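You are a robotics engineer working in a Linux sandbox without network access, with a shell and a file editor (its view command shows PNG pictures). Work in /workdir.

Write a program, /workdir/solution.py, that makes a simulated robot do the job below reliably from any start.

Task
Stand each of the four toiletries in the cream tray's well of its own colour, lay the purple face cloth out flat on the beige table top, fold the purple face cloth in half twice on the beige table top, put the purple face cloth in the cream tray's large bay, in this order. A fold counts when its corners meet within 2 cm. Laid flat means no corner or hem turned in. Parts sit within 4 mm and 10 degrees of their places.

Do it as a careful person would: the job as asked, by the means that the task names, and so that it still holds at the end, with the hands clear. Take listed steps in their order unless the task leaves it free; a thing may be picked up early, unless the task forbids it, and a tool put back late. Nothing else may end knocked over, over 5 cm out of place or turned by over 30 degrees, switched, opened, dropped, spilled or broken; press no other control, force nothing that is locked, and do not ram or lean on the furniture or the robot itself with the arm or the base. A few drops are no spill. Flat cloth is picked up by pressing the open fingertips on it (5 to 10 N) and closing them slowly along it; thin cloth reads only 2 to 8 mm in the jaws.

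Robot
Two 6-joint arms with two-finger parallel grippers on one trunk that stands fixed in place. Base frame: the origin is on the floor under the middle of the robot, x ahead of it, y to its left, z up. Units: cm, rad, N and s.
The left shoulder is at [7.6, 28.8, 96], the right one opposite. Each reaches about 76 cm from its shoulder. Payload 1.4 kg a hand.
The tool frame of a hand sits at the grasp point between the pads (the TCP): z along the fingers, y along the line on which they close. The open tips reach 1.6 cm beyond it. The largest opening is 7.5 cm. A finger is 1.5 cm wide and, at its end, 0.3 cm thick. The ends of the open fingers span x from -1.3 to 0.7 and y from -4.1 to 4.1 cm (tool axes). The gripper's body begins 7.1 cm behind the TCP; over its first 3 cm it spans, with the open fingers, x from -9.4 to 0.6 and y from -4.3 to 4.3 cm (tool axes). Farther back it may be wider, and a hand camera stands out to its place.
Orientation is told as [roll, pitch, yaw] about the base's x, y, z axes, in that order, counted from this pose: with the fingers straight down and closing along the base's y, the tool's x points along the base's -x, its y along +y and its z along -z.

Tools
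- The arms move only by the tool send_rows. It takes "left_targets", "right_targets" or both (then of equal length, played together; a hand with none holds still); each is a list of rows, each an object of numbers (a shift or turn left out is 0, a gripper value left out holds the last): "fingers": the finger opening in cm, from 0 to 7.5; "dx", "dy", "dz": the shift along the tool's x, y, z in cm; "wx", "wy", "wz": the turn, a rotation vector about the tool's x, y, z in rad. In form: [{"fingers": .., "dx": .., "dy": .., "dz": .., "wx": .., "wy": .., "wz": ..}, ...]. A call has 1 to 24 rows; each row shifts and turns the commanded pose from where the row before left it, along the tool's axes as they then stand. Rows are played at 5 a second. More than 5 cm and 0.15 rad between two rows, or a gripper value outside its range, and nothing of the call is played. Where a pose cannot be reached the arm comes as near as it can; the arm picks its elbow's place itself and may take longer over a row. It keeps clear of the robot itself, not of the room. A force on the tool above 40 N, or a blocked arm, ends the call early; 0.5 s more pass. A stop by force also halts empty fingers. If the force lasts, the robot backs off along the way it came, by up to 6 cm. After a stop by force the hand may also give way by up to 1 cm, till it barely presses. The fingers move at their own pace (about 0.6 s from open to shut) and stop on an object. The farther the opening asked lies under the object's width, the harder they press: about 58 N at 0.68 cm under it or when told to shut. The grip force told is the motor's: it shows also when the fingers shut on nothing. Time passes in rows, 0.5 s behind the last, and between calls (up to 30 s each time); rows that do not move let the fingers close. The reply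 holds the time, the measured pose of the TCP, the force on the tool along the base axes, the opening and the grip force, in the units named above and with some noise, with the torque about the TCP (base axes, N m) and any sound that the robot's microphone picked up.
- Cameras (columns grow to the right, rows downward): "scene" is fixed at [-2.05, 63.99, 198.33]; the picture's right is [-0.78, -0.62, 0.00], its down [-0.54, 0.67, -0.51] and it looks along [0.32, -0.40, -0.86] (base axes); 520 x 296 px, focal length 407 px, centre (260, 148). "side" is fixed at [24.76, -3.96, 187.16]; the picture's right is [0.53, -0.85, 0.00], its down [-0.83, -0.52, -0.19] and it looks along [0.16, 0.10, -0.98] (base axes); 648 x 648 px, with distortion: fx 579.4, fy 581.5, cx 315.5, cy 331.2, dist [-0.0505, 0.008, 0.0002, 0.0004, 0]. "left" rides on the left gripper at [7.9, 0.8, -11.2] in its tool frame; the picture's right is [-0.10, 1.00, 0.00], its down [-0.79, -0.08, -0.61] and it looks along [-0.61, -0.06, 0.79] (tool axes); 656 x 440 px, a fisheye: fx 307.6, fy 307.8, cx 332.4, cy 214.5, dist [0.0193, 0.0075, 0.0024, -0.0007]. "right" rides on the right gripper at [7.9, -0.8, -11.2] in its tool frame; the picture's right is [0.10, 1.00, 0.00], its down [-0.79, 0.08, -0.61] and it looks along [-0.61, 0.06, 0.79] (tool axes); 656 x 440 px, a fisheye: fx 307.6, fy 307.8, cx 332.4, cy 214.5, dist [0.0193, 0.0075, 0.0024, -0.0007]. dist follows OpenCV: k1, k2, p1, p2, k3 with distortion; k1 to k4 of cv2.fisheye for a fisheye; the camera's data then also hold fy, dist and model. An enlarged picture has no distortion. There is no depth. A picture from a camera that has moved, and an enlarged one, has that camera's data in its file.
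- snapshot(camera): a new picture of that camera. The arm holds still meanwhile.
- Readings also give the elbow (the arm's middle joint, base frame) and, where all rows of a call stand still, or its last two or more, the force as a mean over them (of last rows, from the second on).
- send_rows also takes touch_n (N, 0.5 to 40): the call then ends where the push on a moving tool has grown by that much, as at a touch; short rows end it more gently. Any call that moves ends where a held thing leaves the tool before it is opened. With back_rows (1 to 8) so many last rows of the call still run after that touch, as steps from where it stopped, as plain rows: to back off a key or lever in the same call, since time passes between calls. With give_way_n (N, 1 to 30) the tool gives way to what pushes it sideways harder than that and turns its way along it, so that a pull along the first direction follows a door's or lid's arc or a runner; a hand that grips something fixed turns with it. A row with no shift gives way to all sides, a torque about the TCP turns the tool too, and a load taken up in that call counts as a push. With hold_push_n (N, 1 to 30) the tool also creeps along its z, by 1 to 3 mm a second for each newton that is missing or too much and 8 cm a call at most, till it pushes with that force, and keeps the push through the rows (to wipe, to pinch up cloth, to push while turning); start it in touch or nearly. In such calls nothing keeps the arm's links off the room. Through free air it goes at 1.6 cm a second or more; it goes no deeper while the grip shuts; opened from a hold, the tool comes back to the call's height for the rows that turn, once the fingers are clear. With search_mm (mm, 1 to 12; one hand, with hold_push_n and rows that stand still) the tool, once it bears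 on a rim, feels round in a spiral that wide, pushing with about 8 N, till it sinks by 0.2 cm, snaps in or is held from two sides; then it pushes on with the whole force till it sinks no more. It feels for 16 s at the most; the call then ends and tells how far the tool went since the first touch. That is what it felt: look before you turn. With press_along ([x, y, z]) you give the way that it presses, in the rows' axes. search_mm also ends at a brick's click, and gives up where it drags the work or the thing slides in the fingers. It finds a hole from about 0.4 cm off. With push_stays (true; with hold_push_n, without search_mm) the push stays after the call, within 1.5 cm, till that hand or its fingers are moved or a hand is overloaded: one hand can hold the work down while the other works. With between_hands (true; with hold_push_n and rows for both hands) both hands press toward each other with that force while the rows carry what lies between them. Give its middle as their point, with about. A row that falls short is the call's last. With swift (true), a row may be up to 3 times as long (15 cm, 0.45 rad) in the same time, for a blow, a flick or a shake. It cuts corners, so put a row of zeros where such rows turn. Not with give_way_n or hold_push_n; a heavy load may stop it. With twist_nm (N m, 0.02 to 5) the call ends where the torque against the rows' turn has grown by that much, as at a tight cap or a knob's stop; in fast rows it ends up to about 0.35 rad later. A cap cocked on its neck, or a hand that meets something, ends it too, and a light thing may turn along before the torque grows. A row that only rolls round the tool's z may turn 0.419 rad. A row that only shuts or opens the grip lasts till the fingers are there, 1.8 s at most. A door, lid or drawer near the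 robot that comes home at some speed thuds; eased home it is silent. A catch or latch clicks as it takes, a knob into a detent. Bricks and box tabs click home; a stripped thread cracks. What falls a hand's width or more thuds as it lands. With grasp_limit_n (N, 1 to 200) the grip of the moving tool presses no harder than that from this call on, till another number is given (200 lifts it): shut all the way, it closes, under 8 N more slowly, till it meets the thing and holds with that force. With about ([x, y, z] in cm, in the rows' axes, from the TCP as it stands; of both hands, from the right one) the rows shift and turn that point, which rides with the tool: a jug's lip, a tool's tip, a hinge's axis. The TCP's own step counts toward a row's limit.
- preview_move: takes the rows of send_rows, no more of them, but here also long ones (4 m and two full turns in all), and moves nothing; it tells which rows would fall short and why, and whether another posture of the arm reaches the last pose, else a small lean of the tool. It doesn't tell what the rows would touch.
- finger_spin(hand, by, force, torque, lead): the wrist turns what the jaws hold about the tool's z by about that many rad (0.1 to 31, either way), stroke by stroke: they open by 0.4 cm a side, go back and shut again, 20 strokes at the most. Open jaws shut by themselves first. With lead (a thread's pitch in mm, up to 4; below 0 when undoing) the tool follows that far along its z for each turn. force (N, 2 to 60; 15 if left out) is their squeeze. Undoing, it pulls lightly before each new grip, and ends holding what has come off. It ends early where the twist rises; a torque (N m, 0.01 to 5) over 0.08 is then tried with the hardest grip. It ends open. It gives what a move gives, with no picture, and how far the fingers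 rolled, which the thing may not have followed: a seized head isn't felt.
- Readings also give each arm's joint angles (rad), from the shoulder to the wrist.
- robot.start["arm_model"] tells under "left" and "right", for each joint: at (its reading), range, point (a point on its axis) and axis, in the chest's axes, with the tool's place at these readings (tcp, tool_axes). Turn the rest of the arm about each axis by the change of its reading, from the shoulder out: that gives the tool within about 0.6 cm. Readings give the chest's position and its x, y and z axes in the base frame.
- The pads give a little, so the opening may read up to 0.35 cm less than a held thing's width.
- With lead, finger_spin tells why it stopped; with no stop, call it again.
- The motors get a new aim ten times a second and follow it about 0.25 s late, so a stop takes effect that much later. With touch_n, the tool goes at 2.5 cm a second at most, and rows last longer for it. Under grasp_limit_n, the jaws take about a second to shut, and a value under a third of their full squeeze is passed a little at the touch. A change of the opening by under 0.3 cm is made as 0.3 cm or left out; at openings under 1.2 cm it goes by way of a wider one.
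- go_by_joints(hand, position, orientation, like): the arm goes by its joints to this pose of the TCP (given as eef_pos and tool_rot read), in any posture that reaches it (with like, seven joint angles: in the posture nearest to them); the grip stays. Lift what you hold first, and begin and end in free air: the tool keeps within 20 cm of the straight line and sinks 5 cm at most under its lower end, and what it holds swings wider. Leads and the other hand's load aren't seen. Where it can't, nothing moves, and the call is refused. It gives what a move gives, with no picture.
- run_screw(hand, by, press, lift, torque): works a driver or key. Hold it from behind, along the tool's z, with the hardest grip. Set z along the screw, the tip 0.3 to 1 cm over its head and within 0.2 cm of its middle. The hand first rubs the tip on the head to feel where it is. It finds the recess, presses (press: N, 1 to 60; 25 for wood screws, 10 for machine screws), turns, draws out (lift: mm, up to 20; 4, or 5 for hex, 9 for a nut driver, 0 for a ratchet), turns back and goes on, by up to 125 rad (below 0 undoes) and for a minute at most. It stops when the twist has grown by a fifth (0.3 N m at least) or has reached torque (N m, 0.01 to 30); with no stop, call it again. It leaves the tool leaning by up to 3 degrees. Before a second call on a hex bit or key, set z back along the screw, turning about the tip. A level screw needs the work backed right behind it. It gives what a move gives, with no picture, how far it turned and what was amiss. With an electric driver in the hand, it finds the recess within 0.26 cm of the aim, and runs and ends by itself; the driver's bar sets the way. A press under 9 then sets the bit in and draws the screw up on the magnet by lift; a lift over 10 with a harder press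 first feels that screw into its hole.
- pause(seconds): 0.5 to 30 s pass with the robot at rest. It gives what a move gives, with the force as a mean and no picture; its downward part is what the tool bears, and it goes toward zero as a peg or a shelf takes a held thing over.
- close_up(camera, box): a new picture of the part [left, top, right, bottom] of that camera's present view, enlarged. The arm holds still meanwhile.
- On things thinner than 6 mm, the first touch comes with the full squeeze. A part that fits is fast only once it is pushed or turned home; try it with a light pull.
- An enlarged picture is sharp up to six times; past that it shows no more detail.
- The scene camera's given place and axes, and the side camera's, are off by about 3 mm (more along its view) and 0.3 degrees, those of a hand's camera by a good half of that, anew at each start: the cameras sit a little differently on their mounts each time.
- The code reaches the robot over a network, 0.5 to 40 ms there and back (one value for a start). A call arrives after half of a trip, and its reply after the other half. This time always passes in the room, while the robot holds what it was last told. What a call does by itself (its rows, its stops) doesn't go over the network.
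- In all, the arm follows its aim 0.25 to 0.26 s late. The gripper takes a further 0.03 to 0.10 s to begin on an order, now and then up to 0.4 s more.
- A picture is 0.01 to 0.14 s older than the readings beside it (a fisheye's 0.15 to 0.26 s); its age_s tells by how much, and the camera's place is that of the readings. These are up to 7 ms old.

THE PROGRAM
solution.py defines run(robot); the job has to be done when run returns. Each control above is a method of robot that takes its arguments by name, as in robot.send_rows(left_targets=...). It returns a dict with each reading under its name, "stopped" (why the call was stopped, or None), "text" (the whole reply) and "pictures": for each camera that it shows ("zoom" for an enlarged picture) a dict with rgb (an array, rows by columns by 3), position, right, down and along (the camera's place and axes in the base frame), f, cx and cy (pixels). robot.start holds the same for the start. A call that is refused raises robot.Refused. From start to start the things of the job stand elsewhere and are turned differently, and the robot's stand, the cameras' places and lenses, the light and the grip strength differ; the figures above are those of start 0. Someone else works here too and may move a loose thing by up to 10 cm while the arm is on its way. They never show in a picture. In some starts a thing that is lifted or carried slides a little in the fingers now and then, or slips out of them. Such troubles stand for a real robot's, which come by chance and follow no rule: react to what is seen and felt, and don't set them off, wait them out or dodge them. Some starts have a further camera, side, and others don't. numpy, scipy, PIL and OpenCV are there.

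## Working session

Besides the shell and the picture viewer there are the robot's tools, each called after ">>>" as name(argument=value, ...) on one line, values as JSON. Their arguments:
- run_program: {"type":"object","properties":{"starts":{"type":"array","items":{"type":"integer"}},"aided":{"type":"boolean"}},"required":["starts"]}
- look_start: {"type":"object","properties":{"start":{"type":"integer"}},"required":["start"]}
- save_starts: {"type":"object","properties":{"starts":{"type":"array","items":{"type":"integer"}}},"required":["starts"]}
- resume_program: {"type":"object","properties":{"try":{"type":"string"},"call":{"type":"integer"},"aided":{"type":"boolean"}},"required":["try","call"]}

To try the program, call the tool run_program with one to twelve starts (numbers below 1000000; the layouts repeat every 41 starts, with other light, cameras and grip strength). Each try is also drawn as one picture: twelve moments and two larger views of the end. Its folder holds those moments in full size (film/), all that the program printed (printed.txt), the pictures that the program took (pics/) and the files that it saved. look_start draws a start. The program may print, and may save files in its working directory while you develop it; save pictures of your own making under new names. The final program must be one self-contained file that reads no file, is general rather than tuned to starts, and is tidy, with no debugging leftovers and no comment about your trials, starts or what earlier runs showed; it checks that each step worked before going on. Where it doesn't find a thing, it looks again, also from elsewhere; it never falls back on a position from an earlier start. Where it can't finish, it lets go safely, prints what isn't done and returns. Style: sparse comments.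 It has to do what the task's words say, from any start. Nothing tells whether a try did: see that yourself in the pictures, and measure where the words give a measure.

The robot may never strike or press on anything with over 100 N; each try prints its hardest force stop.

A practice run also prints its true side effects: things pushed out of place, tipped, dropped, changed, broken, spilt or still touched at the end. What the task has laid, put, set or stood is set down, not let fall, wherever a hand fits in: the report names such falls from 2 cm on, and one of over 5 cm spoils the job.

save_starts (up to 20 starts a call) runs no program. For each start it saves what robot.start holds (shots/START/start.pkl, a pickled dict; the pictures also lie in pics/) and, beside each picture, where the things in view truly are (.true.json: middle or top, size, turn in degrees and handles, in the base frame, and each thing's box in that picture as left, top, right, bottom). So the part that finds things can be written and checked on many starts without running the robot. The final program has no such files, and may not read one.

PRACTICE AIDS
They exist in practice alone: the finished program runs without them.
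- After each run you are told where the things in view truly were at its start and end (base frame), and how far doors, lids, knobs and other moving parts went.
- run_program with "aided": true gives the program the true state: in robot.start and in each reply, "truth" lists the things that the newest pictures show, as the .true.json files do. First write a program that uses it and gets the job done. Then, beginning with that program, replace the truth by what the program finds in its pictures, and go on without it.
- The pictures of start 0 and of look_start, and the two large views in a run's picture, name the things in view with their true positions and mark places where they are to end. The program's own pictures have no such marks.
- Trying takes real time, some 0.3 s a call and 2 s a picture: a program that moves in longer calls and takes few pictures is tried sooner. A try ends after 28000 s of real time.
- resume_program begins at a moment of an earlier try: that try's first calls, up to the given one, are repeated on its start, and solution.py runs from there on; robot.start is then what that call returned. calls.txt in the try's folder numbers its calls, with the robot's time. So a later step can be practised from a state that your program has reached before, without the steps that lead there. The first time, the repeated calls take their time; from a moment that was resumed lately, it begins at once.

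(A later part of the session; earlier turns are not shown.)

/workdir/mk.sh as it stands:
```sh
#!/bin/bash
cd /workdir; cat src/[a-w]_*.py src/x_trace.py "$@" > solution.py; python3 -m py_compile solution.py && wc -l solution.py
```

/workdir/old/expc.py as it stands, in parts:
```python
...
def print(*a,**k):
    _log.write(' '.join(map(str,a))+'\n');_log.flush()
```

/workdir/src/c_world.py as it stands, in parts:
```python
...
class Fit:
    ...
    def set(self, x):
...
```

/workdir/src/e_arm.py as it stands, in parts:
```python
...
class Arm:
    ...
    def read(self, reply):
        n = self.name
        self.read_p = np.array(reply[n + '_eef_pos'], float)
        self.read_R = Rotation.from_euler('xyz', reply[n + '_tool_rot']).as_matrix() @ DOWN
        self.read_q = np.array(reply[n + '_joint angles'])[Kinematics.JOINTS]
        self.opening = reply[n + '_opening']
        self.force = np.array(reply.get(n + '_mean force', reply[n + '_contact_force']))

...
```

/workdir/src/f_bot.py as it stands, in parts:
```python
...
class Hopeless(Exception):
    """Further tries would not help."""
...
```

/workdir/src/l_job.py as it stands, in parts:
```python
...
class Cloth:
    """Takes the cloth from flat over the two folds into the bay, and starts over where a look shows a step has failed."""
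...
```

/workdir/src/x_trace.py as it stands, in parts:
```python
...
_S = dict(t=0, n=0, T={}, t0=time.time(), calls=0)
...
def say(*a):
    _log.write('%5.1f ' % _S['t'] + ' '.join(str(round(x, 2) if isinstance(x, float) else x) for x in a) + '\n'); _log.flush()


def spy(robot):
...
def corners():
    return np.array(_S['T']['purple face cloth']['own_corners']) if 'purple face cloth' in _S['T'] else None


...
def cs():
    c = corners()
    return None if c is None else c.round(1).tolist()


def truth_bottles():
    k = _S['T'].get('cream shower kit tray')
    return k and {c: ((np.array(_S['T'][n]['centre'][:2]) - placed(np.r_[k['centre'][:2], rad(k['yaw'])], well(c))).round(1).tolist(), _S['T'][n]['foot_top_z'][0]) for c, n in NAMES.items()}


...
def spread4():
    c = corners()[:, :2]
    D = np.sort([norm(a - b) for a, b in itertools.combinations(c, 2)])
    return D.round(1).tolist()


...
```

```bash
cd /workdir; cat > src/y_full.py <<'E'


_run, _step = run, Cloth.step


def _capped(self):
    if _S['t'] > 680:
        raise Hopeless('time cap')
    return _step(self)


Cloth.step = _capped


def run(robot):
    spy(robot)
    try:
        _run(robot)
    except Exception:
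        print(traceback.format_exc()[-600:])
    if corners() is not None:
        say('END', spread4(), cs(), truth_bottles())
    print(_S['t'], _S['calls'], round(time.time() - _S['t0']))
E
./mk.sh src/y_full.py; cat > /tmp/undef.py <<'E'
import ast,sys,builtins
src=open(sys.argv[1]).read();t=ast.parse(src)
defined=set(dir(builtins))|{'__name__'}
for n in ast.walk(t):
    if isinstance(n,(ast.FunctionDef,ast.ClassDef)):defined.add(n.name)
    elif isinstance(n,ast.Name) and isinstance(n.ctx,ast.Store):defined.add(n.id)
    elif isinstance(n,ast.arg):defined.add(n.arg)
    elif isinstance(n,(ast.Import,ast.ImportFrom)):
        for a in n.names:defined.add((a.asname or a.name).split('.')[0])
    elif isinstance(n,ast.ExceptHandler) and n.name:defined.add(n.name)
used={n.id for n in ast.walk(t) if isinstance(n,ast.Name) and isinstance(n.ctx,ast.Load)}
print('undefined',used-defined)
attrs={n.attr for n in ast.walk(t) if isinstance(n,ast.Attribute) and isinstance(n.ctx,ast.Load)}
funcs={n.name for n in ast.walk(t) if isinstance(n,(ast.FunctionDef,ast.ClassDef))}
stored={n.id for n in ast.walk(t) if isinstance(n,ast.Name) and isinstance(n.ctx,ast.Store)}|{n.attr for n in ast.walk(t) if isinstance(n,ast.Attribute) and isinstance(n.ctx,ast.Store)}
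print('unused',sorted((funcs|stored)-used-attrs))
selfattrs={n.attr for n in ast.walk(t) if isinstance(n,ast.Attribute) and isinstance(n.ctx,ast.Load) and isinstance(n.value,ast.Name) and n.value.id in('self','bot','hands','world','arm','view','outline')}
print('unknown attrs',selfattrs-funcs-stored)
for f in ast.walk(t):
    if isinstance(f,ast.FunctionDef):
        st={n.id for n in ast.walk(f) if isinstance(n,ast.Name) and isinstance(n.ctx,ast.Store)}|{a.arg for a in f.args.args}
        ld={n.id for n in ast.walk(f) if isinstance(n,ast.Name) and isinstance(n.ctx,ast.Load)}
        u=st-ld-{'self','_'}
        if u:print('  local unused',f.name,u)
E
cp /tmp/undef.py dev/undef.py; cat src/[a-w]_*.py > /tmp/all.py; python3 dev/undef.py /tmp/all.py
```

```text
2788 solution.py
undefined {'trace'}
unused ['_', '__init__', 'force']
unknown attrs set()
  local unused put_aside {'axis'}
  local unused unfold {'far'}
```

>>> run_program(starts=[300,301,302,303,304,305,306,307,308,309,310], aided=true)

```text
start 300: the program ran to its end; ended at 714 s after 376 calls; force stops 0; side effects: none; picture: runs/072_start300/film.png
truly, at the start (base frame, cm): cream shower kit tray middle [46.7, 30.0, 75.7], turned -74.0 degrees; shower gel bottle middle [39.4, -37.4, 79.8], turned -97.0 degrees; shampoo bottle middle [40.4, -29.4, 79.3], turned -97.0 degrees; hand cream jar middle [32.5, -28.5, 76.9], turned -97.0 degrees; deodorant stick middle [31.5, -36.4, 78.1], turned -97.0 degrees; purple face cloth middle [66.8, -27.0, 75.7], its own corners [[66.6, -25.2, 74.3], [76.5, -19.3, 74.3], [59.3, -32.9, 74.3], [51.4, -24.8, 74.4]], 40% lying open; beige table top top [64.5, 13.0, 74.0], turned -90.0 degrees; cream tray's large bay top [45.6, 34.2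, 74.4], turned -74.0 degrees; red toiletry tray middle [35.9, -32.9, 74.6], turned -97.0 degrees; glass cleaner spray middle [47.8, -64.0, 99.0], turned -6.0 degrees
truly, at the end (base frame, cm): cream shower kit tray middle [46.7, 30.0, 75.7], turned -74.0 degrees; shower gel bottle middle [60.5, 23.5, 79.8], turned 0.0 degrees; shampoo bottle middle [53.2, 21.4, 79.3], turned -17.0 degrees; hand cream jar middle [45.8, 19.4, 76.9], turned -84.0 degrees; deodorant stick middle [38.5, 17.2, 78.1], turned 2.0 degrees; purple face cloth middle [42.5, -7.1, 74.6], its own corners [[57.1, -20.7, 74.6], [53.9, 8.8, 74.3], [29.8, 5.4, 75.0], [28.9, -21.2, 74.3]], 86% lying open; beige table top top [64.5, 13.0, 74.0], turned -90.0 degrees; cream tray's large bay top [45.6, 34.2, 74.4], turned -74.0 degrees; red toiletry tray middle [35.8, -34.6, 74.6], turned -91.0 degrees; glass cleaner trigger middle [44.4, -63.6, 108.2], turned to -0.0 degrees (shut 0.0, open 20.0); glass cleaner spray middle [47.8, -64.0, 99.0], turned -6.0 degrees; descaler trigger middle [45.1, -74.2, 108.2], turned to -0.0 degrees (shut 0.0, open 20.0); descaler spray middle [48.4, -73.5, 99.0], turned 13.0 degrees; sanitiser trigger middle [57.4, -62.8, 108.2], turned to -0.0 degrees (shut 0.0, open 20.0)
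truly, parts that move: glass cleaner trigger turns from 0 (shut) to 20 (open) degrees: -0 at the start, -0 to -0 on the way, -0 at the end; sanitiser trigger turns from 0 (shut) to 20 (open) degrees: -0 at the start, -0 to -0 on the way, -0 at the end; descaler trigger turns from 0 (shut) to 20 (open) degrees: -0 at the start, -0 to -0 on the way, -0 at the end; bathroom cleaner trigger turns from 0 (shut) to 20 (open) degrees: -0 at the start, -0 to -0 on the way, -0 at the end; degreaser trigger turns from 0 (shut) to 20 (open) degrees: -0 at the start, -0 to -0 on the way, -0 at the end
time cap
Not done: the cloth does not lie folded twice in the bay.
714.3 376 2518

start 301: the program ran to its end; ended at 744 s after 404 calls; force stops 0; side effects: none; picture: runs/072_start301/film.png
truly, at the start (base frame, cm): cream shower kit tray middle [42.0, 26.5, 75.7], turned -99.0 degrees; shower gel bottle middle [40.3, -28.5, 79.8], turned -81.0 degrees; shampoo bottle middle [39.0, -20.6, 79.3], turned -81.0 degrees; hand cream jar middle [31.1, -21.9, 76.9], turned -81.0 degrees; deodorant stick middle [32.4, -29.8, 78.1], turned -81.0 degrees; purple face cloth middle [65.2, -25.8, 75.8], its own corners [[64.8, -24.5, 74.3], [74.6, -18.5, 74.3], [63.3, -38.1, 74.3], [50.1, -23.5, 74.4]], 37% lying open; beige table top top [59.5, 18.0, 74.0], turned -90.0 degrees; cream tray's large bay top [42.7, 30.7, 74.4], turned -99.0 degrees; red toiletry tray middle [35.7, -25.2, 74.6], turned -81.0 degrees
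truly, at the end (base frame, cm): cream shower kit tray middle [41.5, 25.3, 75.7], turned -99.0 degrees; shower gel bottle middle [51.3, 13.6, 79.8], turned -11.0 degrees; shampoo bottle middle [43.8, 14.7, 79.3], turned -48.0 degrees; hand cream jar middle [36.3, 16.0, 76.9], turned -57.0 degrees; deodorant stick middle [28.7, 17.1, 78.1], turned -17.0 degrees; purple face cloth middle [37.7, -5.8, 75.7], its own corners [[36.7, -7.5, 78.9], [47.8, -5.3, 74.3], [46.1, -4.0, 74.4], [33.7, 3.5, 74.3]], 31% lying open; beige table top top [59.5, 18.0, 74.0], turned -90.0 degrees; cream tray's large bay top [42.2, 29.5, 74.4], turned -99.0 degrees; glass cleaner trigger middle [39.4, -58.6, 108.2], turned to -0.0 degrees (shut 0.0, open 20.0); glass cleaner spray middle [42.8, -59.0, 99.0], turned -6.0 degrees; descaler spray middle [43.4, -68.5, 99.0], turned 13.0 degrees; red toiletry tray middle [35.4, -25.8, 74.6], turned -81.0 degrees; sanitiser trigger middle [52.4, -57.8, 108.2], turned to -0.0 degrees (shut 0.0, open 20.0); sanitiser spray middle [55.8, -58.1, 99.0], turned -5.0 degrees; toilet gel bottle middle [44.7, -78.9, 97.4], turned 15.0 degrees
truly, parts that move: glass cleaner trigger turns from 0 (shut) to 20 (open) degrees: -0 at the start, -0 to -0 on the way, -0 at the end; sanitiser trigger turns from 0 (shut) to 20 (open) degrees: -0 at the start, -0 to -0 on the way, -0 at the end; descaler trigger turns from 0 (shut) to 20 (open) degrees: -0 at the start, -0 to -0 on the way, -0 at the end; bathroom cleaner trigger turns from 0 (shut) to 20 (open) degrees: -0 at the start, -0 to -0 on the way, -0 at the end; degreaser trigger turns from 0 (shut) to 20 (open) degrees: -0 at the start, -0 to -0 on the way, -0 at the end
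time cap
Not done: the cloth does not lie folded twice in the bay.
743.6 404 2578

start 302: the simulator could not run this start; take another

start 303: the program ran to its end; ended at 751 s after 395 calls; force stops 0; side effects: none; picture: runs/072_start303/film.png
truly, at the start (base frame, cm): cream shower kit tray middle [43.0, 55.3, 75.7], turned -89.0 degrees; shower gel bottle middle [40.3, -12.2, 79.8], turned -88.0 degrees; shampoo bottle middle [40.1, -4.2, 79.3], turned -88.0 degrees; hand cream jar middle [32.1, -4.4, 76.9], turned -88.0 degrees; deodorant stick middle [32.3, -12.4, 78.1], turned -88.0 degrees; purple face cloth middle [59.1, -12.8, 76.0], its own corners [[58.7, -11.3, 74.3], [70.2, -8.2, 74.3], [53.9, -25.2, 72.7], [46.0, -7.1, 74.4]], 36% lying open; beige table top top [59.5, 38.0, 74.0], turned -90.0 degrees; cream tray's large bay top [42.9, 59.6, 74.4], turned -89.0 degrees; descaler trigger middle [40.2, -49.2, 108.2], turned to -0.0 degrees (shut 0.0, open 20.0); glass cleaner trigger middle [39.4, -38.6, 108.2], turned to -0.0 degrees (shut 0.0, open 20.0); descaler spray middle [43.5, -48.5, 99.0], turned 13.0 degrees; glass cleaner spray middle [42.8, -39.0, 99.0], turned -6.0 degrees; toilet gel bottle middle [44.7, -58.9, 97.4], turned 15.0 degrees; degreaser trigger middle [53.0, -47.6, 108.2], turned to -0.0 degrees (shut 0.0, open 20.0); sanitiser trigger middle [52.3, -38.0, 108.2], turned to -0.0 degrees (shut 0.0, open 20.0); degreaser spray middle [56.4, -47.6, 99.0], turned 0.0 degrees
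truly, at the end (base frame, cm): cream shower kit tray middle [42.1, 58.6, 75.7], turned -84.0 degrees; shower gel bottle middle [54.6, 49.8, 79.8], turned -15.0 degrees; shampoo bottle middle [47.0, 49.1, 79.3], turned -19.0 degrees; hand cream jar middle [39.4, 48.3, 76.9], turned 69.0 degrees; deodorant stick middle [31.8, 47.6, 78.1], turned 19.0 degrees; purple face cloth middle [36.8, 11.5, 75.1], its own corners [[37.2, -0.3, 74.9], [35.0, 0.0, 74.7], [29.2, 25.2, 74.3], [27.7, 23.4, 74.3]], 42% lying open; beige table top top [59.5, 38.0, 74.0], turned -90.0 degrees; cream tray's large bay top [41.7, 62.9, 74.4], turned -84.0 degrees; descaler trigger middle [40.2, -49.2, 108.2], turned to -0.0 degrees (shut 0.0, open 20.0); glass cleaner trigger middle [39.4, -38.6, 108.2], turned to -0.0 degrees (shut 0.0, open 20.0); descaler spray middle [43.5, -48.5, 99.0], turned 13.0 degrees; glass cleaner spray middle [42.8, -39.0, 99.0], turned -6.0 degrees; toilet gel bottle middle [44.7, -58.9, 97.4], turned 15.0 degrees; degreaser trigger middle [53.0, -47.6, 108.2], turned to -0.0 degrees (shut 0.0, open 20.0); sanitiser trigger middle [52.3, -38.0, 108.2], turned to -0.0 degrees (shut 0.0, open 20.0); degreaser spray middle [56.4, -47.6, 99.0], turned 0.0 degrees
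truly, parts that move: descaler trigger turns from 0 (shut) to 20 (open) degrees: -0 at the start, -0 to -0 on the way, -0 at the end; glass cleaner trigger turns from 0 (shut) to 20 (open) degrees: -0 at the start, -0 to -0 on the way, -0 at the end; degreaser trigger turns from 0 (shut) to 20 (open) degrees: -0 at the start, -0 to -0 on the way, -0 at the end; sanitiser trigger turns from 0 (shut) to 20 (open) degrees: -0 at the start, -0 to -0 on the way, -0 at the end; bathroom cleaner trigger turns from 0 (shut) to 20 (open) degrees: -0 at the start, -0 to -0 on the way, -0 at the end; floor cleaner trigger turns from 0 (shut) to 20 (open) degrees: -0 at the start, -0 to -0 on the way, -0 at the end
time cap
Not done: the cloth does not lie folded twice in the bay.
751.2 395 2684

start 304: the program ran to its end; ended at 494 s after 266 calls; force stops 6, the hardest at 40 N; side effects: none; picture: runs/072_start304/film.png
truly, at the start (base frame, cm): cream shower kit tray middle [40.5, 57.1, 75.7], turned -99.0 degrees; shower gel bottle middle [39.2, -13.5, 79.8], turned -77.0 degrees; shampoo bottle middle [37.5, -5.7, 79.3], turned -77.0 degrees; hand cream jar middle [29.7, -7.5, 76.9], turned -77.0 degrees; deodorant stick middle [31.5, -15.3, 78.1], turned -77.0 degrees; purple face cloth middle [60.4, -5.0, 75.9], its own corners [[60.0, -4.2, 74.3], [68.4, 4.6, 74.3], [60.8, -16.6, 74.3], [45.3, -7.5, 74.5]], 36% lying open; beige table top top [59.5, 38.0, 74.0], turned -90.0 degrees; cream tray's large bay top [41.1, 61.4, 74.4], turned -99.0 degrees; red toiletry tray middle [34.5, -10.5, 74.6], turned -77.0 degrees; glass cleaner spray middle [42.8, -39.0, 99.0], turned -6.0 degrees; sanitiser trigger middle [52.4, -37.8, 108.2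], turned to -0.0 degrees (shut 0.0, open 20.0)
truly, at the end (base frame, cm): cream shower kit tray middle [40.5, 57.1, 75.7], turned -99.0 degrees; shower gel bottle middle [50.3, 45.4, 79.8], turned -5.0 degrees; shampoo bottle middle [42.7, 46.6, 79.3], turned 0.0 degrees; hand cream jar middle [35.2, 47.9, 76.9], turned 71.0 degrees; deodorant stick middle [27.6, 49.1, 78.1], turned 41.0 degrees; purple face cloth middle [42.9, 60.2, 76.2], its own corners [[39.9, 67.2, 76.5], [36.2, 65.8, 77.4], [36.8, 67.9, 76.4], [38.1, 68.4, 75.6]], 24% lying open; beige table top top [59.5, 38.0, 74.0], turned -90.0 degrees; cream tray's large bay top [41.1, 61.4, 74.4], turned -99.0 degrees; descaler trigger middle [40.2, -49.2, 108.2], turned to -0.0 degrees (shut 0.0, open 20.0); glass cleaner trigger middle [39.4, -38.6, 108.2], turned to -0.0 degrees (shut 0.0, open 20.0); descaler spray middle [43.5, -48.5, 99.0], turned 13.0 degrees; glass cleaner spray middle [42.8, -39.0, 99.0], turned -6.0 degrees; toilet gel bottle middle [44.7, -58.9, 97.4], turned 15.0 degrees; degreaser trigger middle [53.0, -47.6, 108.2], turned to -0.0 degrees (shut 0.0, open 20.0); sanitiser trigger middle [52.4, -37.8, 108.2], turned to -0.0 degrees (shut 0.0, open 20.0); degreaser spray middle [56.4, -47.6, 99.0], turned 0.0 degrees
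truly, parts that move: sanitiser trigger turns from 0 (shut) to 20 (open) degrees: -0 at the start, -0 to -0 on the way, -0 at the end; glass cleaner trigger turns from 0 (shut) to 20 (open) degrees: -0 at the start, -0 to -0 on the way, -0 at the end; degreaser trigger turns from 0 (shut) to 20 (open) degrees: -0 at the start, -0 to -0 on the way, -0 at the end; descaler trigger turns from 0 (shut) to 20 (open) degrees: -0 at the start, -0 to -0 on the way, -0 at the end; bathroom cleaner trigger turns from 0 (shut) to 20 (open) degrees: -0 at the start, -0 to -0 on the way, -0 at the end
494.3 266 1883

start 305: the program ran to its end; ended at 421 s after 239 calls; force stops 1, the hardest at 40 N; side effects: none; picture: runs/072_start305/film.png
truly, at the start (base frame, cm): cream shower kit tray middle [45.6, 38.9, 75.7], turned 9.0 degrees; shower gel bottle middle [38.2, -27.3, 79.8], turned -91.0 degrees; shampoo bottle middle [38.4, -19.3, 79.3], turned -91.0 degrees; hand cream jar middle [30.4, -19.1, 76.9], turned -91.0 degrees; deodorant stick middle [30.2, -27.1, 78.1], turned -91.0 degrees; purple face cloth middle [63.5, -24.5, 75.8], its own corners [[63.0, -22.9, 74.3], [73.1, -17.3, 74.3], [61.2, -36.7, 74.3], [48.4, -22.3, 74.4]], 37% lying open; beige table top top [64.5, 23.0, 74.0], turned -90.0 degrees; cream tray's large bay top [41.4, 38.2, 74.4], turned 9.0 degrees; red toiletry tray middle [34.3, -23.2, 74.6], turned -91.0 degrees; glass cleaner trigger middle [44.4, -53.6, 108.2], turned to -0.0 degrees (shut 0.0, open 20.0); glass cleaner spray middle [47.8, -54.0, 99.0], turned -6.0 degrees
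truly, at the end (base frame, cm): cream shower kit tray middle [45.6, 38.9, 75.7], turned 9.0 degrees; shower gel bottle middle [53.6, 51.8, 79.8], turned 18.0 degrees; shampoo bottle middle [54.9, 44.3, 79.3], turned -16.0 degrees; hand cream jar middle [56.2, 36.9, 76.9], turned -19.0 degrees; deodorant stick middle [57.3, 29.2, 78.1], turned -25.0 degrees; purple face cloth middle [42.0, 41.2, 76.3], its own corners [[47.5, 35.1, 74.7], [48.6, 36.0, 74.9], [48.9, 35.2, 76.8], [47.6, 34.7, 77.5]], 23% lying open; beige table top top [64.5, 23.0, 74.0], turned -90.0 degrees; cream tray's large bay top [41.4, 38.2, 74.4], turned 9.0 degrees; glass cleaner trigger middle [44.4, -53.6, 108.2], turned to -0.0 degrees (shut 0.0, open 20.0); glass cleaner spray middle [47.8, -54.0, 99.0], turned -6.0 degrees; descaler trigger middle [45.1, -64.2, 108.2], turned to -0.0 degrees (shut 0.0, open 20.0); descaler spray middle [48.4, -63.5, 99.0], turned 13.0 degrees; red toiletry tray middle [34.2, -23.7, 74.6], turned -91.0 degrees; sanitiser trigger middle [57.4, -52.8, 108.2], turned to -0.0 degrees (shut 0.0, open 20.0); toilet gel bottle middle [49.7, -73.9, 97.4], turned 15.0 degrees
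truly, parts that move: glass cleaner trigger turns from 0 (shut) to 20 (open) degrees: -0 at the start, -0 to -0 on the way, -0 at the end; sanitiser trigger turns from 0 (shut) to 20 (open) degrees: -0 at the start, -0 to -0 on the way, -0 at the end; descaler trigger turns from 0 (shut) to 20 (open) degrees: -0 at the start, -0 to -0 on the way, -0 at the end; degreaser trigger turns from 0 (shut) to 20 (open) degrees: -0 at the start, -0 to -0 on the way, -0 at the end; bathroom cleaner trigger turns from 0 (shut) to 20 (open) degrees: -0 at the start, -0 to -0 on the way, -0 at the end
421.1 239 1741

start 306: the program ran to its end; ended at 489 s after 266 calls; force stops 1, the hardest at 40 N; side effects: none; picture: runs/072_start306/film.png
truly, at the start (base frame, cm): cream shower kit tray middle [35.1, 59.0, 75.7], turned -78.0 degrees; shower gel bottle middle [33.7, -17.7, 79.8], turned -96.0 degrees; shampoo bottle middle [34.5, -9.7, 79.3], turned -96.0 degrees; hand cream jar middle [26.5, -8.9, 76.9], turned -96.0 degrees; deodorant stick middle [25.7, -16.9, 78.1], turned -96.0 degrees; purple face cloth middle [53.9, -16.3, 75.9], its own corners [[53.8, -14.9, 74.3], [63.9, -9.1, 74.3], [51.6, -27.5, 74.3], [39.5, -13.4, 74.4]], 35% lying open; beige table top top [54.5, 33.0, 74.0], turned -90.0 degrees; cream tray's large bay top [34.2, 63.2, 74.4], turned -78.0 degrees; red toiletry tray middle [30.1, -13.3, 74.6], turned -96.0 degrees; glass cleaner spray middle [37.8, -44.0, 99.0], turned -6.0 degrees; glass cleaner trigger middle [34.4, -43.6, 108.2], turned to -0.0 degrees (shut 0.0, open 20.0); sanitiser trigger middle [47.4, -42.8, 108.2], turned to -0.0 degrees (shut 0.0, open 20.0); sanitiser spray middle [50.8, -43.1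, 99.0], turned -5.0 degrees
truly, at the end (base frame, cm): cream shower kit tray middle [35.1, 59.0, 75.7], turned -78.0 degrees; shower gel bottle middle [48.5, 51.8, 79.8], turned -10.0 degrees; shampoo bottle middle [41.1, 50.1, 79.3], turned 6.0 degrees; hand cream jar middle [33.5, 48.5, 76.9], turned 75.0 degrees; deodorant stick middle [26.1, 46.8, 78.1], turned 71.0 degrees; purple face cloth middle [35.1, 62.8, 76.1], its own corners [[25.6, 63.0, 75.3], [27.0, 64.9, 77.5], [26.4, 65.7, 76.7], [25.8, 66.1, 75.7]], 25% lying open; beige table top top [54.5, 33.0, 74.0], turned -90.0 degrees; cream tray's large bay top [34.2, 63.2, 74.4], turned -78.0 degrees; glass cleaner trigger middle [34.4, -43.6, 108.2], turned to -0.0 degrees (shut 0.0, open 20.0); glass cleaner spray middle [37.8, -44.0, 99.0], turned -6.0 degrees; descaler trigger middle [35.1, -54.2, 108.2], turned to -0.0 degrees (shut 0.0, open 20.0); descaler spray middle [38.5, -53.5, 99.0], turned 13.0 degrees; toilet gel bottle middle [39.7, -63.9, 97.4], turned 15.0 degrees; sanitiser trigger middle [47.4, -42.8, 108.2], turned to -0.0 degrees (shut 0.0, open 20.0); degreaser trigger middle [48.0, -52.6, 108.2], turned to -0.0 degrees (shut 0.0, open 20.0); sanitiser spray middle [50.8, -43.1, 99.0], turned -5.0 degrees
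truly, parts that move: glass cleaner trigger turns from 0 (shut) to 20 (open) degrees: -0 at the start, -0 to -0 on the way, -0 at the end; sanitiser trigger turns from 0 (shut) to 20 (open) degrees: -0 at the start, -0 to -0 on the way, -0 at the end; descaler trigger turns from 0 (shut) to 20 (open) degrees: -0 at the start, -0 to -0 on the way, -0 at the end; degreaser trigger turns from 0 (shut) to 20 (open) degrees: -0 at the start, -0 to -0 on the way, -0 at the end; bathroom cleaner trigger turns from 0 (shut) to 20 (open) degrees: -0 at the start, -0 to -0 on the way, -0 at the end
488.7 266 2100

start 307: the program ran to its end; ended at 374 s after 211 calls; force stops 1, the hardest at 40 N; side effects: none; picture: runs/072_start307/film.png
truly, at the start (base frame, cm): cream shower kit tray middle [46.9, 44.2, 75.7], turned -87.0 degrees; shower gel bottle middle [36.2, -20.5, 79.8], turned -99.0 degrees; shampoo bottle middle [37.4, -12.6, 79.3], turned -99.0 degrees; hand cream jar middle [29.5, -11.4, 76.9], turned -99.0 degrees; deodorant stick middle [28.3, -19.3, 78.1], turned -99.0 degrees; purple face cloth middle [64.7, -14.4, 75.9], its own corners [[64.6, -13.1, 74.3], [75.8, -9.4, 74.3], [60.3, -25.3, 74.3], [50.9, -8.8, 74.4]], 35% lying open; beige table top top [59.5, 28.0, 74.0], turned -90.0 degrees; cream tray's large bay top [46.7, 48.5, 74.4], turned -87.0 degrees; red toiletry tray middle [32.9, -15.9, 74.6], turned -99.0 degrees
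truly, at the end (base frame, cm): cream shower kit tray middle [47.0, 44.2, 75.7], turned -87.0 degrees; shower gel bottle middle [58.8, 34.8, 79.8], turned -15.0 degrees; shampoo bottle middle [51.4, 34.3, 79.3], turned -40.0 degrees; hand cream jar middle [43.8, 34.1, 76.9], turned -123.0 degrees; deodorant stick middle [36.0, 33.6, 78.1], turned -27.0 degrees; purple face cloth middle [48.9, 49.0, 76.1], its own corners [[43.2, 42.1, 77.5], [41.6, 47.4, 75.0], [43.4, 41.2, 74.7], [43.5, 41.3, 76.4]], 23% lying open; beige table top top [59.5, 28.0, 74.0], turned -90.0 degrees; cream tray's large bay top [46.8, 48.5, 74.4], turned -87.0 degrees; glass cleaner trigger middle [39.4, -48.6, 108.2], turned to -0.0 degrees (shut 0.0, open 20.0); glass cleaner spray middle [42.8, -49.0, 99.0], turned -6.0 degrees; descaler trigger middle [40.1, -59.2, 108.2], turned to -0.0 degrees (shut 0.0, open 20.0); descaler spray middle [43.4, -58.5, 99.0], turned 13.0 degrees; toilet gel bottle middle [44.7, -68.9, 97.4], turned 15.0 degrees; sanitiser trigger middle [52.4, -47.8, 108.2], turned to -0.0 degrees (shut 0.0, open 20.0); degreaser trigger middle [53.0, -57.6, 108.2], turned to -0.0 degrees (shut 0.0, open 20.0); sanitiser spray middle [55.8, -48.1, 99.0], turned -5.0 degrees
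truly, parts that move: glass cleaner trigger turns from 0 (shut) to 20 (open) degrees: -0 at the start, -0 to -0 on the way, -0 at the end; sanitiser trigger turns from 0 (shut) to 20 (open) degrees: -0 at the start, -0 to -0 on the way, -0 at the end; descaler trigger turns from 0 (shut) to 20 (open) degrees: -0 at the start, -0 to -0 on the way, -0 at the end; bathroom cleaner trigger turns from 0 (shut) to 20 (open) degrees: -0 at the start, -0 to -0 on the way, -0 at the end; degreaser trigger turns from 0 (shut) to 20 (open) degrees: -0 at the start, -0 to -0 on the way, -0 at the end
373.8 211 1637

start 308: the simulator could not run this start; take another

start 309: the program ran to its end; ended at 381 s after 215 calls; force stops 0; side effects: none; picture: runs/072_start309/film.png
truly, at the start (base frame, cm): cream shower kit tray middle [41.7, 42.9, 75.7], turned 168.0 degrees; shower gel bottle middle [35.2, -15.7, 79.8], turned -87.0 degrees; shampoo bottle middle [34.8, -7.7, 79.3], turned -87.0 degrees; hand cream jar middle [26.8, -8.2, 76.9], turned -87.0 degrees; deodorant stick middle [27.2, -16.2, 78.1], turned -87.0 degrees; purple face cloth middle [59.0, -10.8, 76.1], its own corners [[59.1, -10.2, 74.3], [69.0, -4.3, 74.3], [57.0, -23.6, 74.3], [45.1, -7.6, 74.4]], 35% lying open; beige table top top [59.5, 33.0, 74.0], turned -90.0 degrees; cream tray's large bay top [45.9, 42.0, 74.4], turned 168.0 degrees; glass cleaner spray middle [42.8, -44.0, 99.0], turned -6.0 degrees; glass cleaner trigger middle [39.4, -43.6, 108.2], turned to -0.0 degrees (shut 0.0, open 20.0); descaler spray middle [43.5, -53.5, 99.0], turned 13.0 degrees; descaler trigger middle [40.1, -54.2, 108.2], turned to -0.0 degrees (shut 0.0, open 20.0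); toilet gel bottle middle [44.7, -63.9, 97.4], turned 15.0 degrees; sanitiser trigger middle [52.4, -42.8, 108.2], turned to -0.0 degrees (shut 0.0, open 20.0); degreaser trigger middle [53.0, -52.6, 108.2], turned to -0.0 degrees (shut 0.0, open 20.0); sanitiser spray middle [55.8, -43.1, 99.0], turned -5.0 degrees
truly, at the end (base frame, cm): cream shower kit tray middle [41.7, 42.9, 75.7], turned 168.0 degrees; shower gel bottle middle [29.5, 33.9, 79.8], turned -6.0 degrees; shampoo bottle middle [31.2, 41.4, 79.3], turned -10.0 degrees; hand cream jar middle [32.8, 48.9, 76.9], turned -35.0 degrees; deodorant stick middle [34.5, 56.3, 78.1], turned 21.0 degrees; purple face cloth middle [46.3, 44.7, 76.1], its own corners [[52.2, 38.1, 76.9], [50.3, 37.7, 74.7], [52.6, 38.8, 74.7], [52.8, 37.5, 75.3]], 24% lying open; beige table top top [59.5, 33.0, 74.0], turned -90.0 degrees; cream tray's large bay top [45.9, 42.0, 74.4], turned 168.0 degrees; glass cleaner trigger middle [39.4, -43.6, 108.2], turned to -0.0 degrees (shut 0.0, open 20.0); descaler trigger middle [40.1, -54.2, 108.2], turned to -0.0 degrees (shut 0.0, open 20.0); glass cleaner spray middle [42.8, -44.0, 99.0], turned -6.0 degrees; descaler spray middle [43.5, -53.5, 99.0], turned 13.0 degrees; toilet gel bottle middle [44.7, -63.9, 97.4], turned 15.0 degrees; sanitiser trigger middle [52.4, -42.8, 108.2], turned to -0.0 degrees (shut 0.0, open 20.0); degreaser trigger middle [53.0, -52.6, 108.2], turned to -0.0 degrees (shut 0.0, open 20.0); sanitiser spray middle [55.8, -43.1, 99.0], turned -5.0 degrees
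truly, parts that move: glass cleaner trigger turns from 0 (shut) to 20 (open) degrees: -0 at the start, -0 to -0 on the way, -0 at the end; descaler trigger turns from 0 (shut) to 20 (open) degrees: -0 at the start, -0 to -0 on the way, -0 at the end; sanitiser trigger turns from 0 (shut) to 20 (open) degrees: -0 at the start, -0 to -0 on the way, -0 at the end; degreaser trigger turns from 0 (shut) to 20 (open) degrees: -0 at the start, -0 to -0 on the way, -0 at the end; bathroom cleaner trigger turns from 0 (shut) to 20 (open) degrees: -0 at the start, -0 to -0 on the way, -0 at the end
381.4 215 1742

start 310: the program ran to its end; ended at 731 s after 375 calls; force stops 0; side effects: none; picture: runs/072_start310/film.png
truly, at the start (base frame, cm): cream shower kit tray middle [40.1, 57.9, 75.7], turned -80.0 degrees; shower gel bottle middle [37.4, -17.3, 79.8], turned -98.0 degrees; shampoo bottle middle [38.5, -9.3, 79.3], turned -98.0 degrees; hand cream jar middle [30.5, -8.3, 76.9], turned -98.0 degrees; deodorant stick middle [29.5, -16.2, 78.1], turned -98.0 degrees; purple face cloth middle [61.8, -12.4, 76.1], its own corners [[62.7, -12.9, 74.3], [74.5, -11.5, 74.3], [53.2, -22.8, 74.3], [49.9, -3.7, 74.4]], 35% lying open; beige table top top [59.5, 33.0, 74.0], turned -90.0 degrees; cream tray's large bay top [39.4, 62.1, 74.4], turned -80.0 degrees; glass cleaner spray middle [42.8, -44.0, 99.0], turned -6.0 degrees; descaler trigger middle [40.2, -54.2, 108.2], turned to -0.0 degrees (shut 0.0, open 20.0); descaler spray middle [43.5, -53.5, 99.0], turned 13.0 degrees; toilet gel bottle middle [44.7, -63.9, 97.4], turned 15.0 degrees; degreaser trigger middle [53.0, -52.6, 108.2], turned to -0.0 degrees (shut 0.0, open 20.0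); sanitiser spray middle [55.8, -43.1, 99.0], turned -5.0 degrees; degreaser spray middle [56.4, -52.6, 99.0], turned 0.0 degrees; bathroom cleaner trigger middle [65.4, -41.7, 108.2], turned to -0.0 degrees (shut 0.0, open 20.0)
truly, at the end (base frame, cm): cream shower kit tray middle [40.2, 57.9, 75.7], turned -80.0 degrees; shower gel bottle middle [53.2, 50.1, 79.8], turned -18.0 degrees; shampoo bottle middle [45.6, 48.7, 79.3], turned -7.0 degrees; hand cream jar middle [38.2, 47.3, 76.9], turned 47.0 degrees; deodorant stick middle [30.7, 46.2, 78.1], turned 13.0 degrees; purple face cloth middle [40.3, 13.3, 75.2], its own corners [[33.7, 20.7, 75.8], [34.5, 21.5, 74.4], [33.8, 20.5, 74.3], [34.2, 20.1, 76.2]], 27% lying open; beige table top top [59.5, 33.0, 74.0], turned -90.0 degrees; cream tray's large bay top [39.4, 62.1, 74.4], turned -80.0 degrees; glass cleaner trigger middle [39.4, -43.6, 108.2], turned to -0.0 degrees (shut 0.0, open 20.0); descaler trigger middle [40.2, -54.2, 108.2], turned to -0.0 degrees (shut 0.0, open 20.0); glass cleaner spray middle [42.8, -44.0, 99.0], turned -6.0 degrees; descaler spray middle [43.5, -53.5, 99.0], turned 13.0 degrees; toilet gel bottle middle [44.7, -63.9, 97.4], turned 15.0 degrees; sanitiser trigger middle [52.4, -42.8, 108.2], turned to -0.0 degrees (shut 0.0, open 20.0); degreaser trigger middle [53.0, -52.6, 108.2], turned to -0.0 degrees (shut 0.0, open 20.0); sanitiser spray middle [55.8, -43.1, 99.0], turned -5.0 degrees
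truly, parts that move: descaler trigger turns from 0 (shut) to 20 (open) degrees: -0 at the start, -0 to -0 on the way, -0 at the end; degreaser trigger turns from 0 (shut) to 20 (open) degrees: -0 at the start, -0 to -0 on the way, -0 at the end; bathroom cleaner trigger turns from 0 (shut) to 20 (open) degrees: -0 at the start, -0 to -0 on the way, -0 at the end; sanitiser trigger turns from 0 (shut) to 20 (open) degrees: -0 at the start, -0 to -0 on the way, -0 at the end; glass cleaner trigger turns from 0 (shut) to 20 (open) degrees: -0 at the start, -0 to -0 on the way, -0 at the end; floor cleaner trigger turns from 0 (shut) to 20 (open) degrees: -0 at the start, -0 to -0 on the way, -0 at the end
time cap
Not done: the cloth does not lie folded twice in the bay.
730.5 375 2727
```

```bash
cd /workdir; cat dev/story.py; python3 dev/story.py 072 2>&1 | cut -c1-1500
```

```text
"""story.py RUN..: one short line per cloth step"""
import sys,re
for r in sys.argv[1:]:
    out=[];cur=''
    for l in open('/workdir/runs/%s/log.txt'%r):
        t=l.split()[0] if l.split() else ''
        if 'BOTTLES' in l: out.append('B@%s'%t)
        elif 'OUTLINE' in l: m=re.search(r'OUTLINE (\d+) seen (\S+) area (\S+) open (\S+)',l); cur='o%s:%s'%(m[1],m[4])+('' if float(m[2])>.93 else '(seen%s)'%m[2])
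        elif 'STAGE' in l: m=re.search(r'STAGE (\d+) (\S+) (\S+)',l); out.append('|%s f%s/%s'%(cur,m[2],m[3][0]))
        elif ' FOLD 1' in l: out.append(re.sub(r', 7\d\.\d','',l.split('FOLD 1')[1].split('hems')[0]).replace(' ',''))
        elif ' FOLD 2' in l: out.append(re.sub(r', 7\d\.\d','',l.split('L2..4')[1]).replace(' ','').replace('spread','=').strip())
        elif 'TROUBLE' in l: out.append('T(%s)'%' '.join(l.split()[3:])[:48])
        elif ' PINCH' in l: out.append('P'+','.join(a+b for a,b in re.findall(r"\('(\w)', ([\d.]+)",l)))
        elif ' SCOOP' in l: out.append('S'+','.join(a+b for a,b in re.findall(r"\('(\w)', ([\d.]+)",l)))
        elif ' rim ' in l: out.append('rim')
    print(r[4:],' '.join(out),'\n')
Traceback (most recent call last):
  File "/workdir/dev/story.py", line 5, in <module>
    for l in open('/workdir/runs/%s/log.txt'%r):
             ~~~~^^^^^^^^^^^^^^^^^^^^^^^^^^^^^^
FileNotFoundError: [Errno 2] No such file or directory: '/workdir/runs/072/log.txt'
```

```bash
cd /workdir; sed -i "s/        elif ' rim ' in l: out.append('rim')/        elif ' rim ' in l: out.append('rim')\n        elif ' even ' in l or ' neat ' in l: p=l.split(); out.append('%s(%s,%s)'%(p[1],p[3],p[4]))\n        elif ' LOWER' in l: out.append('L'+l.split(',')[1].strip())\n        elif ' stretch ' in l and not out[-1].startswith('spr'): out.append('spr'+l.split()[-1][0])/; s/out.append('|%s f%s\/%s'%(cur,m\[2\],m\[3\]\[0\]))/out.append('|%d %s f%s\/%s'%(float(t),cur,m[2],m[3][0]))/" dev/story.py; python3 dev/story.py $(ls runs | grep ^072 | grep -v -e 302 -e 308) 2>&1 | cut -c1-2500
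```

```text
start300 B@254.0 |257 o1:0.4 f0/N rim T(the fingers missed the red tray) |278 o3:0.4 f0/N rim |302 o5:0.4 f0/N Pr0.36 |327 o7:0.66 f0/N Pl0.44,r0.77 sprF |363 o10:0.9 f0/N Pl0.0,r0.37 Pl0.65 sprF |410 o14:0.89 f0/N Pl0.27,r0.36 sprT |448 o17:0.89 f0/N Pl0.32,r0.77 sprF |483 o20:0.88 f0/N Pl0.26,r0.37 sprT |517 o23:0.91 f0/N Pl0.54 |551 o25:0.33 f0/N Pl0.46,r0.68 sprT |590 o28:0.72 f0/N Pl0.24,r0.26 T(the cloth has left the fingers) |609 o31:0.74 f0/N Pl0.36,r0.39 T(the cloth has left the fingers) |642 o34:0.74 f0/N Pr0.61 |669 o36:0.61 f0/N Pl0.54,r0.53 sprF 

start301 B@287.3 |292 o1:0.37 f0/N rim |319 o3:0.37 f0/N Pr0.43 |346 o5:0.59 f0/N Pl0.0,r0.35 Pl0.32 sprF |390 o9:0.96 f0/N Pl0.43,r0.3 sprT |423 o12:0.95 f0/N Pl0.62,r0.7 sprF |458 o15:0.95 f0/N Pl0.24,r0.27 sprT |490 o18:1.0 f0/0 Pl0.43,r0.73 |526 o19:0.51 f1/1 [[0.8,1.3],[2.1,1.4]] even(15.34,1.34) Sr0.68 L15.18 |558 o20:0.26 f2/2 [[0.9,1.2],[1.8,0.6],[0.2,0.5]]=1.9 neat(15.92,14.48) Pr0.65 Pr0.7 Pr0.35 |629 o24:0.32 f0/N Pr0.51 |658 o26:0.32 f0/N Pr0.41 |683 o28:0.31 f0/N Pr0.46 rim 

start303 T(the load has slid in the fingers) T(the load has slid in the fingers) B@279.5 |284 o1:0.36 f0/N rim |310 o2:0.36 f0/N Pl0.55 |347 o4:0.54 f0/N Pl0.39,r0.55 sprF |384 o7:0.97 f0/0 Pl0.46,r0.6 |416 o8:0.5 f1/1 [[-5.5,1.6],[-6.3,1.2]] even(15.23,0.46) Pl0.35,r0.0 Pr0.46 sprF |456 o9:0.89 f0/N Pl0.48,r0.44 sprT |493 o12:1.0 f0/0 Pl0.74,r0.69 |529 o13:0.52 f1/N [[2.1,1.9],[0.2,1.8]] Pl0.0,r0.09 Pl0.0,r0.0 Pl0.0,r0.48 Pl0.51 sprF |587 o14:0.84 f0/N Pl0.51,r0.28 sprT |623 o17:1.0 f0/0 Pl0.69,r0.46 |658 o18:0.53 f1/N [[1.7,1.9],[-0.8,1.9]] Pl0.0,r0.0 Pl0.0,r0.0 Pl0.0,r0.0 Pl0.51,r0.0 Pr0.0 Pr0.0 Pr0.37 sprF rim 

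start304 T(the load has slid in the fingers) B@182.5 |188 o1:0.36 f0/N rim |208 o2:0.36 f0/N Pl0.24 |236 o4:0.69 f0/N Pl0.49,r0.42 sprF |266 o7:1.0 f0/0 Pl0.42,r0.38 |298 o8:0.5 f1/1 [[-0.7,0.8],[-0.8,0.8]] even(15.5,1.11) Sl0.66 L15.34 |342 o9:0.27 f2/2 [[-0.8,0.8],[-1.6,0.1],[-2.0,-1.9]]=3.0 neat(15.53,14.67) Sl3.92 T(the fingers did not get all layers) |376 o10:0.27 f2/2 [[-0.8,0.8],[-1.6,0.0],[-2.0,-2.0]]=3.0 Sl1.75 T(the fingers did not get all layers) |414 o11:0.27 f2/2 [[-0.6,0.7],[-1.4,0.3],[-1.5,-1.7]]=2.6 Sl0.94 |461 o13:0.24 f2/N [[-1.8,1.2],[-3.1,0.7],[-3.7,-1.4]]=4.0 rim 

start305 T(met something at the green one) B@206.7 |211 o1:0.37 f0/N rim |232 o2:0.37 f0/N Pr0.44 |255 o4:0.56 f0/N Pl0.37,r0.34 sprF |283 o7:1.0 f0/0 Pl0.61,r0.41 |320 o8:0.51 f1/1 [[-1.0,-1.6],[1.1,-1.6]] even(15.33,1.46) Sl0.44 L16.4 L15.7 |351 o9:0.27 f2/2 [[0.9,1.5],[0.5,1.1],[0.1,-0.2]]=1.9 neat(15.64,14.89) Sl0.75 |389 o10:0.23 f2/N [[1.1,-0.9],[1.4,-0.1],[0.1,0.4]]=1.6 rim 

start306 B@183.0 |188 o1:0.35 f0/N Pl0.46,r0.0 Pr0.0 Pr0.0 Pr0.39 sprF |255 o7:0.73 f0/N Pl0.0,r0.32 Pl0.55 sprF |310 o11:0.84 f0/N Pl0.53,r0.23 sprF |356 o14:0.98 f0/0 Pl0.41,r0.39 |386 o15:0.51 f1/1 [[-0.6,1.3],[-0.8,1.1]] even(15.19,1.35) Sl0.62 L15.38 |428 o16:0.27 f2/2 [[-0.6,1.3],[-0.4,0.3],[-0.7,-0.5]]=1.8 neat(15.33,14.61) Sl0.87 |472 o17:0.25 f2/2 [[0.2,3.1],[0.8,2.7],[1.4,1.9]]=3.1 

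start307 B@173.4 |178 o1:0.35 f0/N rim |200 o2:0.35 f0/N Pl0.46,r0.24 sprF |235 o5:0.98 f0/0 Pl0.5,r0.65 |268 o6:0.51 f1/1 [[-1.0,-1.4],[-0.5,-1.3]] even(15.46,1.47) Sl0.43 L16.6 L15.62 |300 o7:0.28 f2/2 [[-0.5,1.3],[0.5,1.0],[0.6,0.0]]=1.7 neat(15.46,14.76) Sl0.84 |342 o9:0.23 f2/N [[1.8,6.2],[1.9,6.1],[1.6,5.3]]=6.5 rim 

start309 B@155.8 |161 o1:0.35 f0/N rim |182 o2:0.35 f0/N Pl0.31,r0.2 sprF |209 o5:0.81 f0/N Pl0.37,r0.2 sprT |240 o8:1.0 f0/0 Pl0.65,r0.75 |277 o9:0.52 f1/1 [[-1.2,-1.6],[1.1,-1.8]] even(15.11,1.51) Sl0.61 L16.13 L15.49 |313 o10:0.27 f2/2 [[0.9,1.9],[0.5,1.9],[2.4,1.5]]=2.8 neat(15.53,14.79) Sl0.78 |350 o11:0.24 f2/N [[2.3,-1.1],[2.5,0.2],[1.9,-0.4]]=2.5 rim 

start310 B@202.8 |207 o1:0.35 f0/N rim |229 o2:0.35 f0/N Pl0.53,r0.48 sprF |262 o5:0.67 f0/N Pl0.59,r0.34 sprF T(the cloth has left the fingers) |303 o8:0.39 f0/N Pl0.53,r0.4 sprF |344 o11:0.7 f0/N Pl0.25,r0.36 sprT |376 o14:0.99 f0/0 Pl0.46,r0.73 |415 o15:0.5 f1/1 [[-0.5,0.3],[0.9,0.3]] even(15.2,0.53) Pl0.48,r0.25 sprF |449 o16:0.93 f0/N Pl0.67,r0.23 sprT |487 o19:1.0 f0/0 Pl0.42,r0.71 |524 o20:0.52 f1/1 [[1.1,1.5],[0.5,0.9]] even(15.3,1.38) Sr0.73 L16.42 L15.54 |559 o21:0.28 f2/2 [[1.1,1.5],[0.3,1.2],[-1.0,-0.4]]=2.8 neat(15.92,14.78) Pl0.48 |597 o23:0.57 f0/N Pl0.5,r0.55 sprF |634 o26:0.98 f0/0 Pl0.42,r0.38 |667 o27:0.52 f1/1 [[0.7,1.0],[-1.2,1.6]] even(15.11,1.63) Sl0.67 L15.5 rim 
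```

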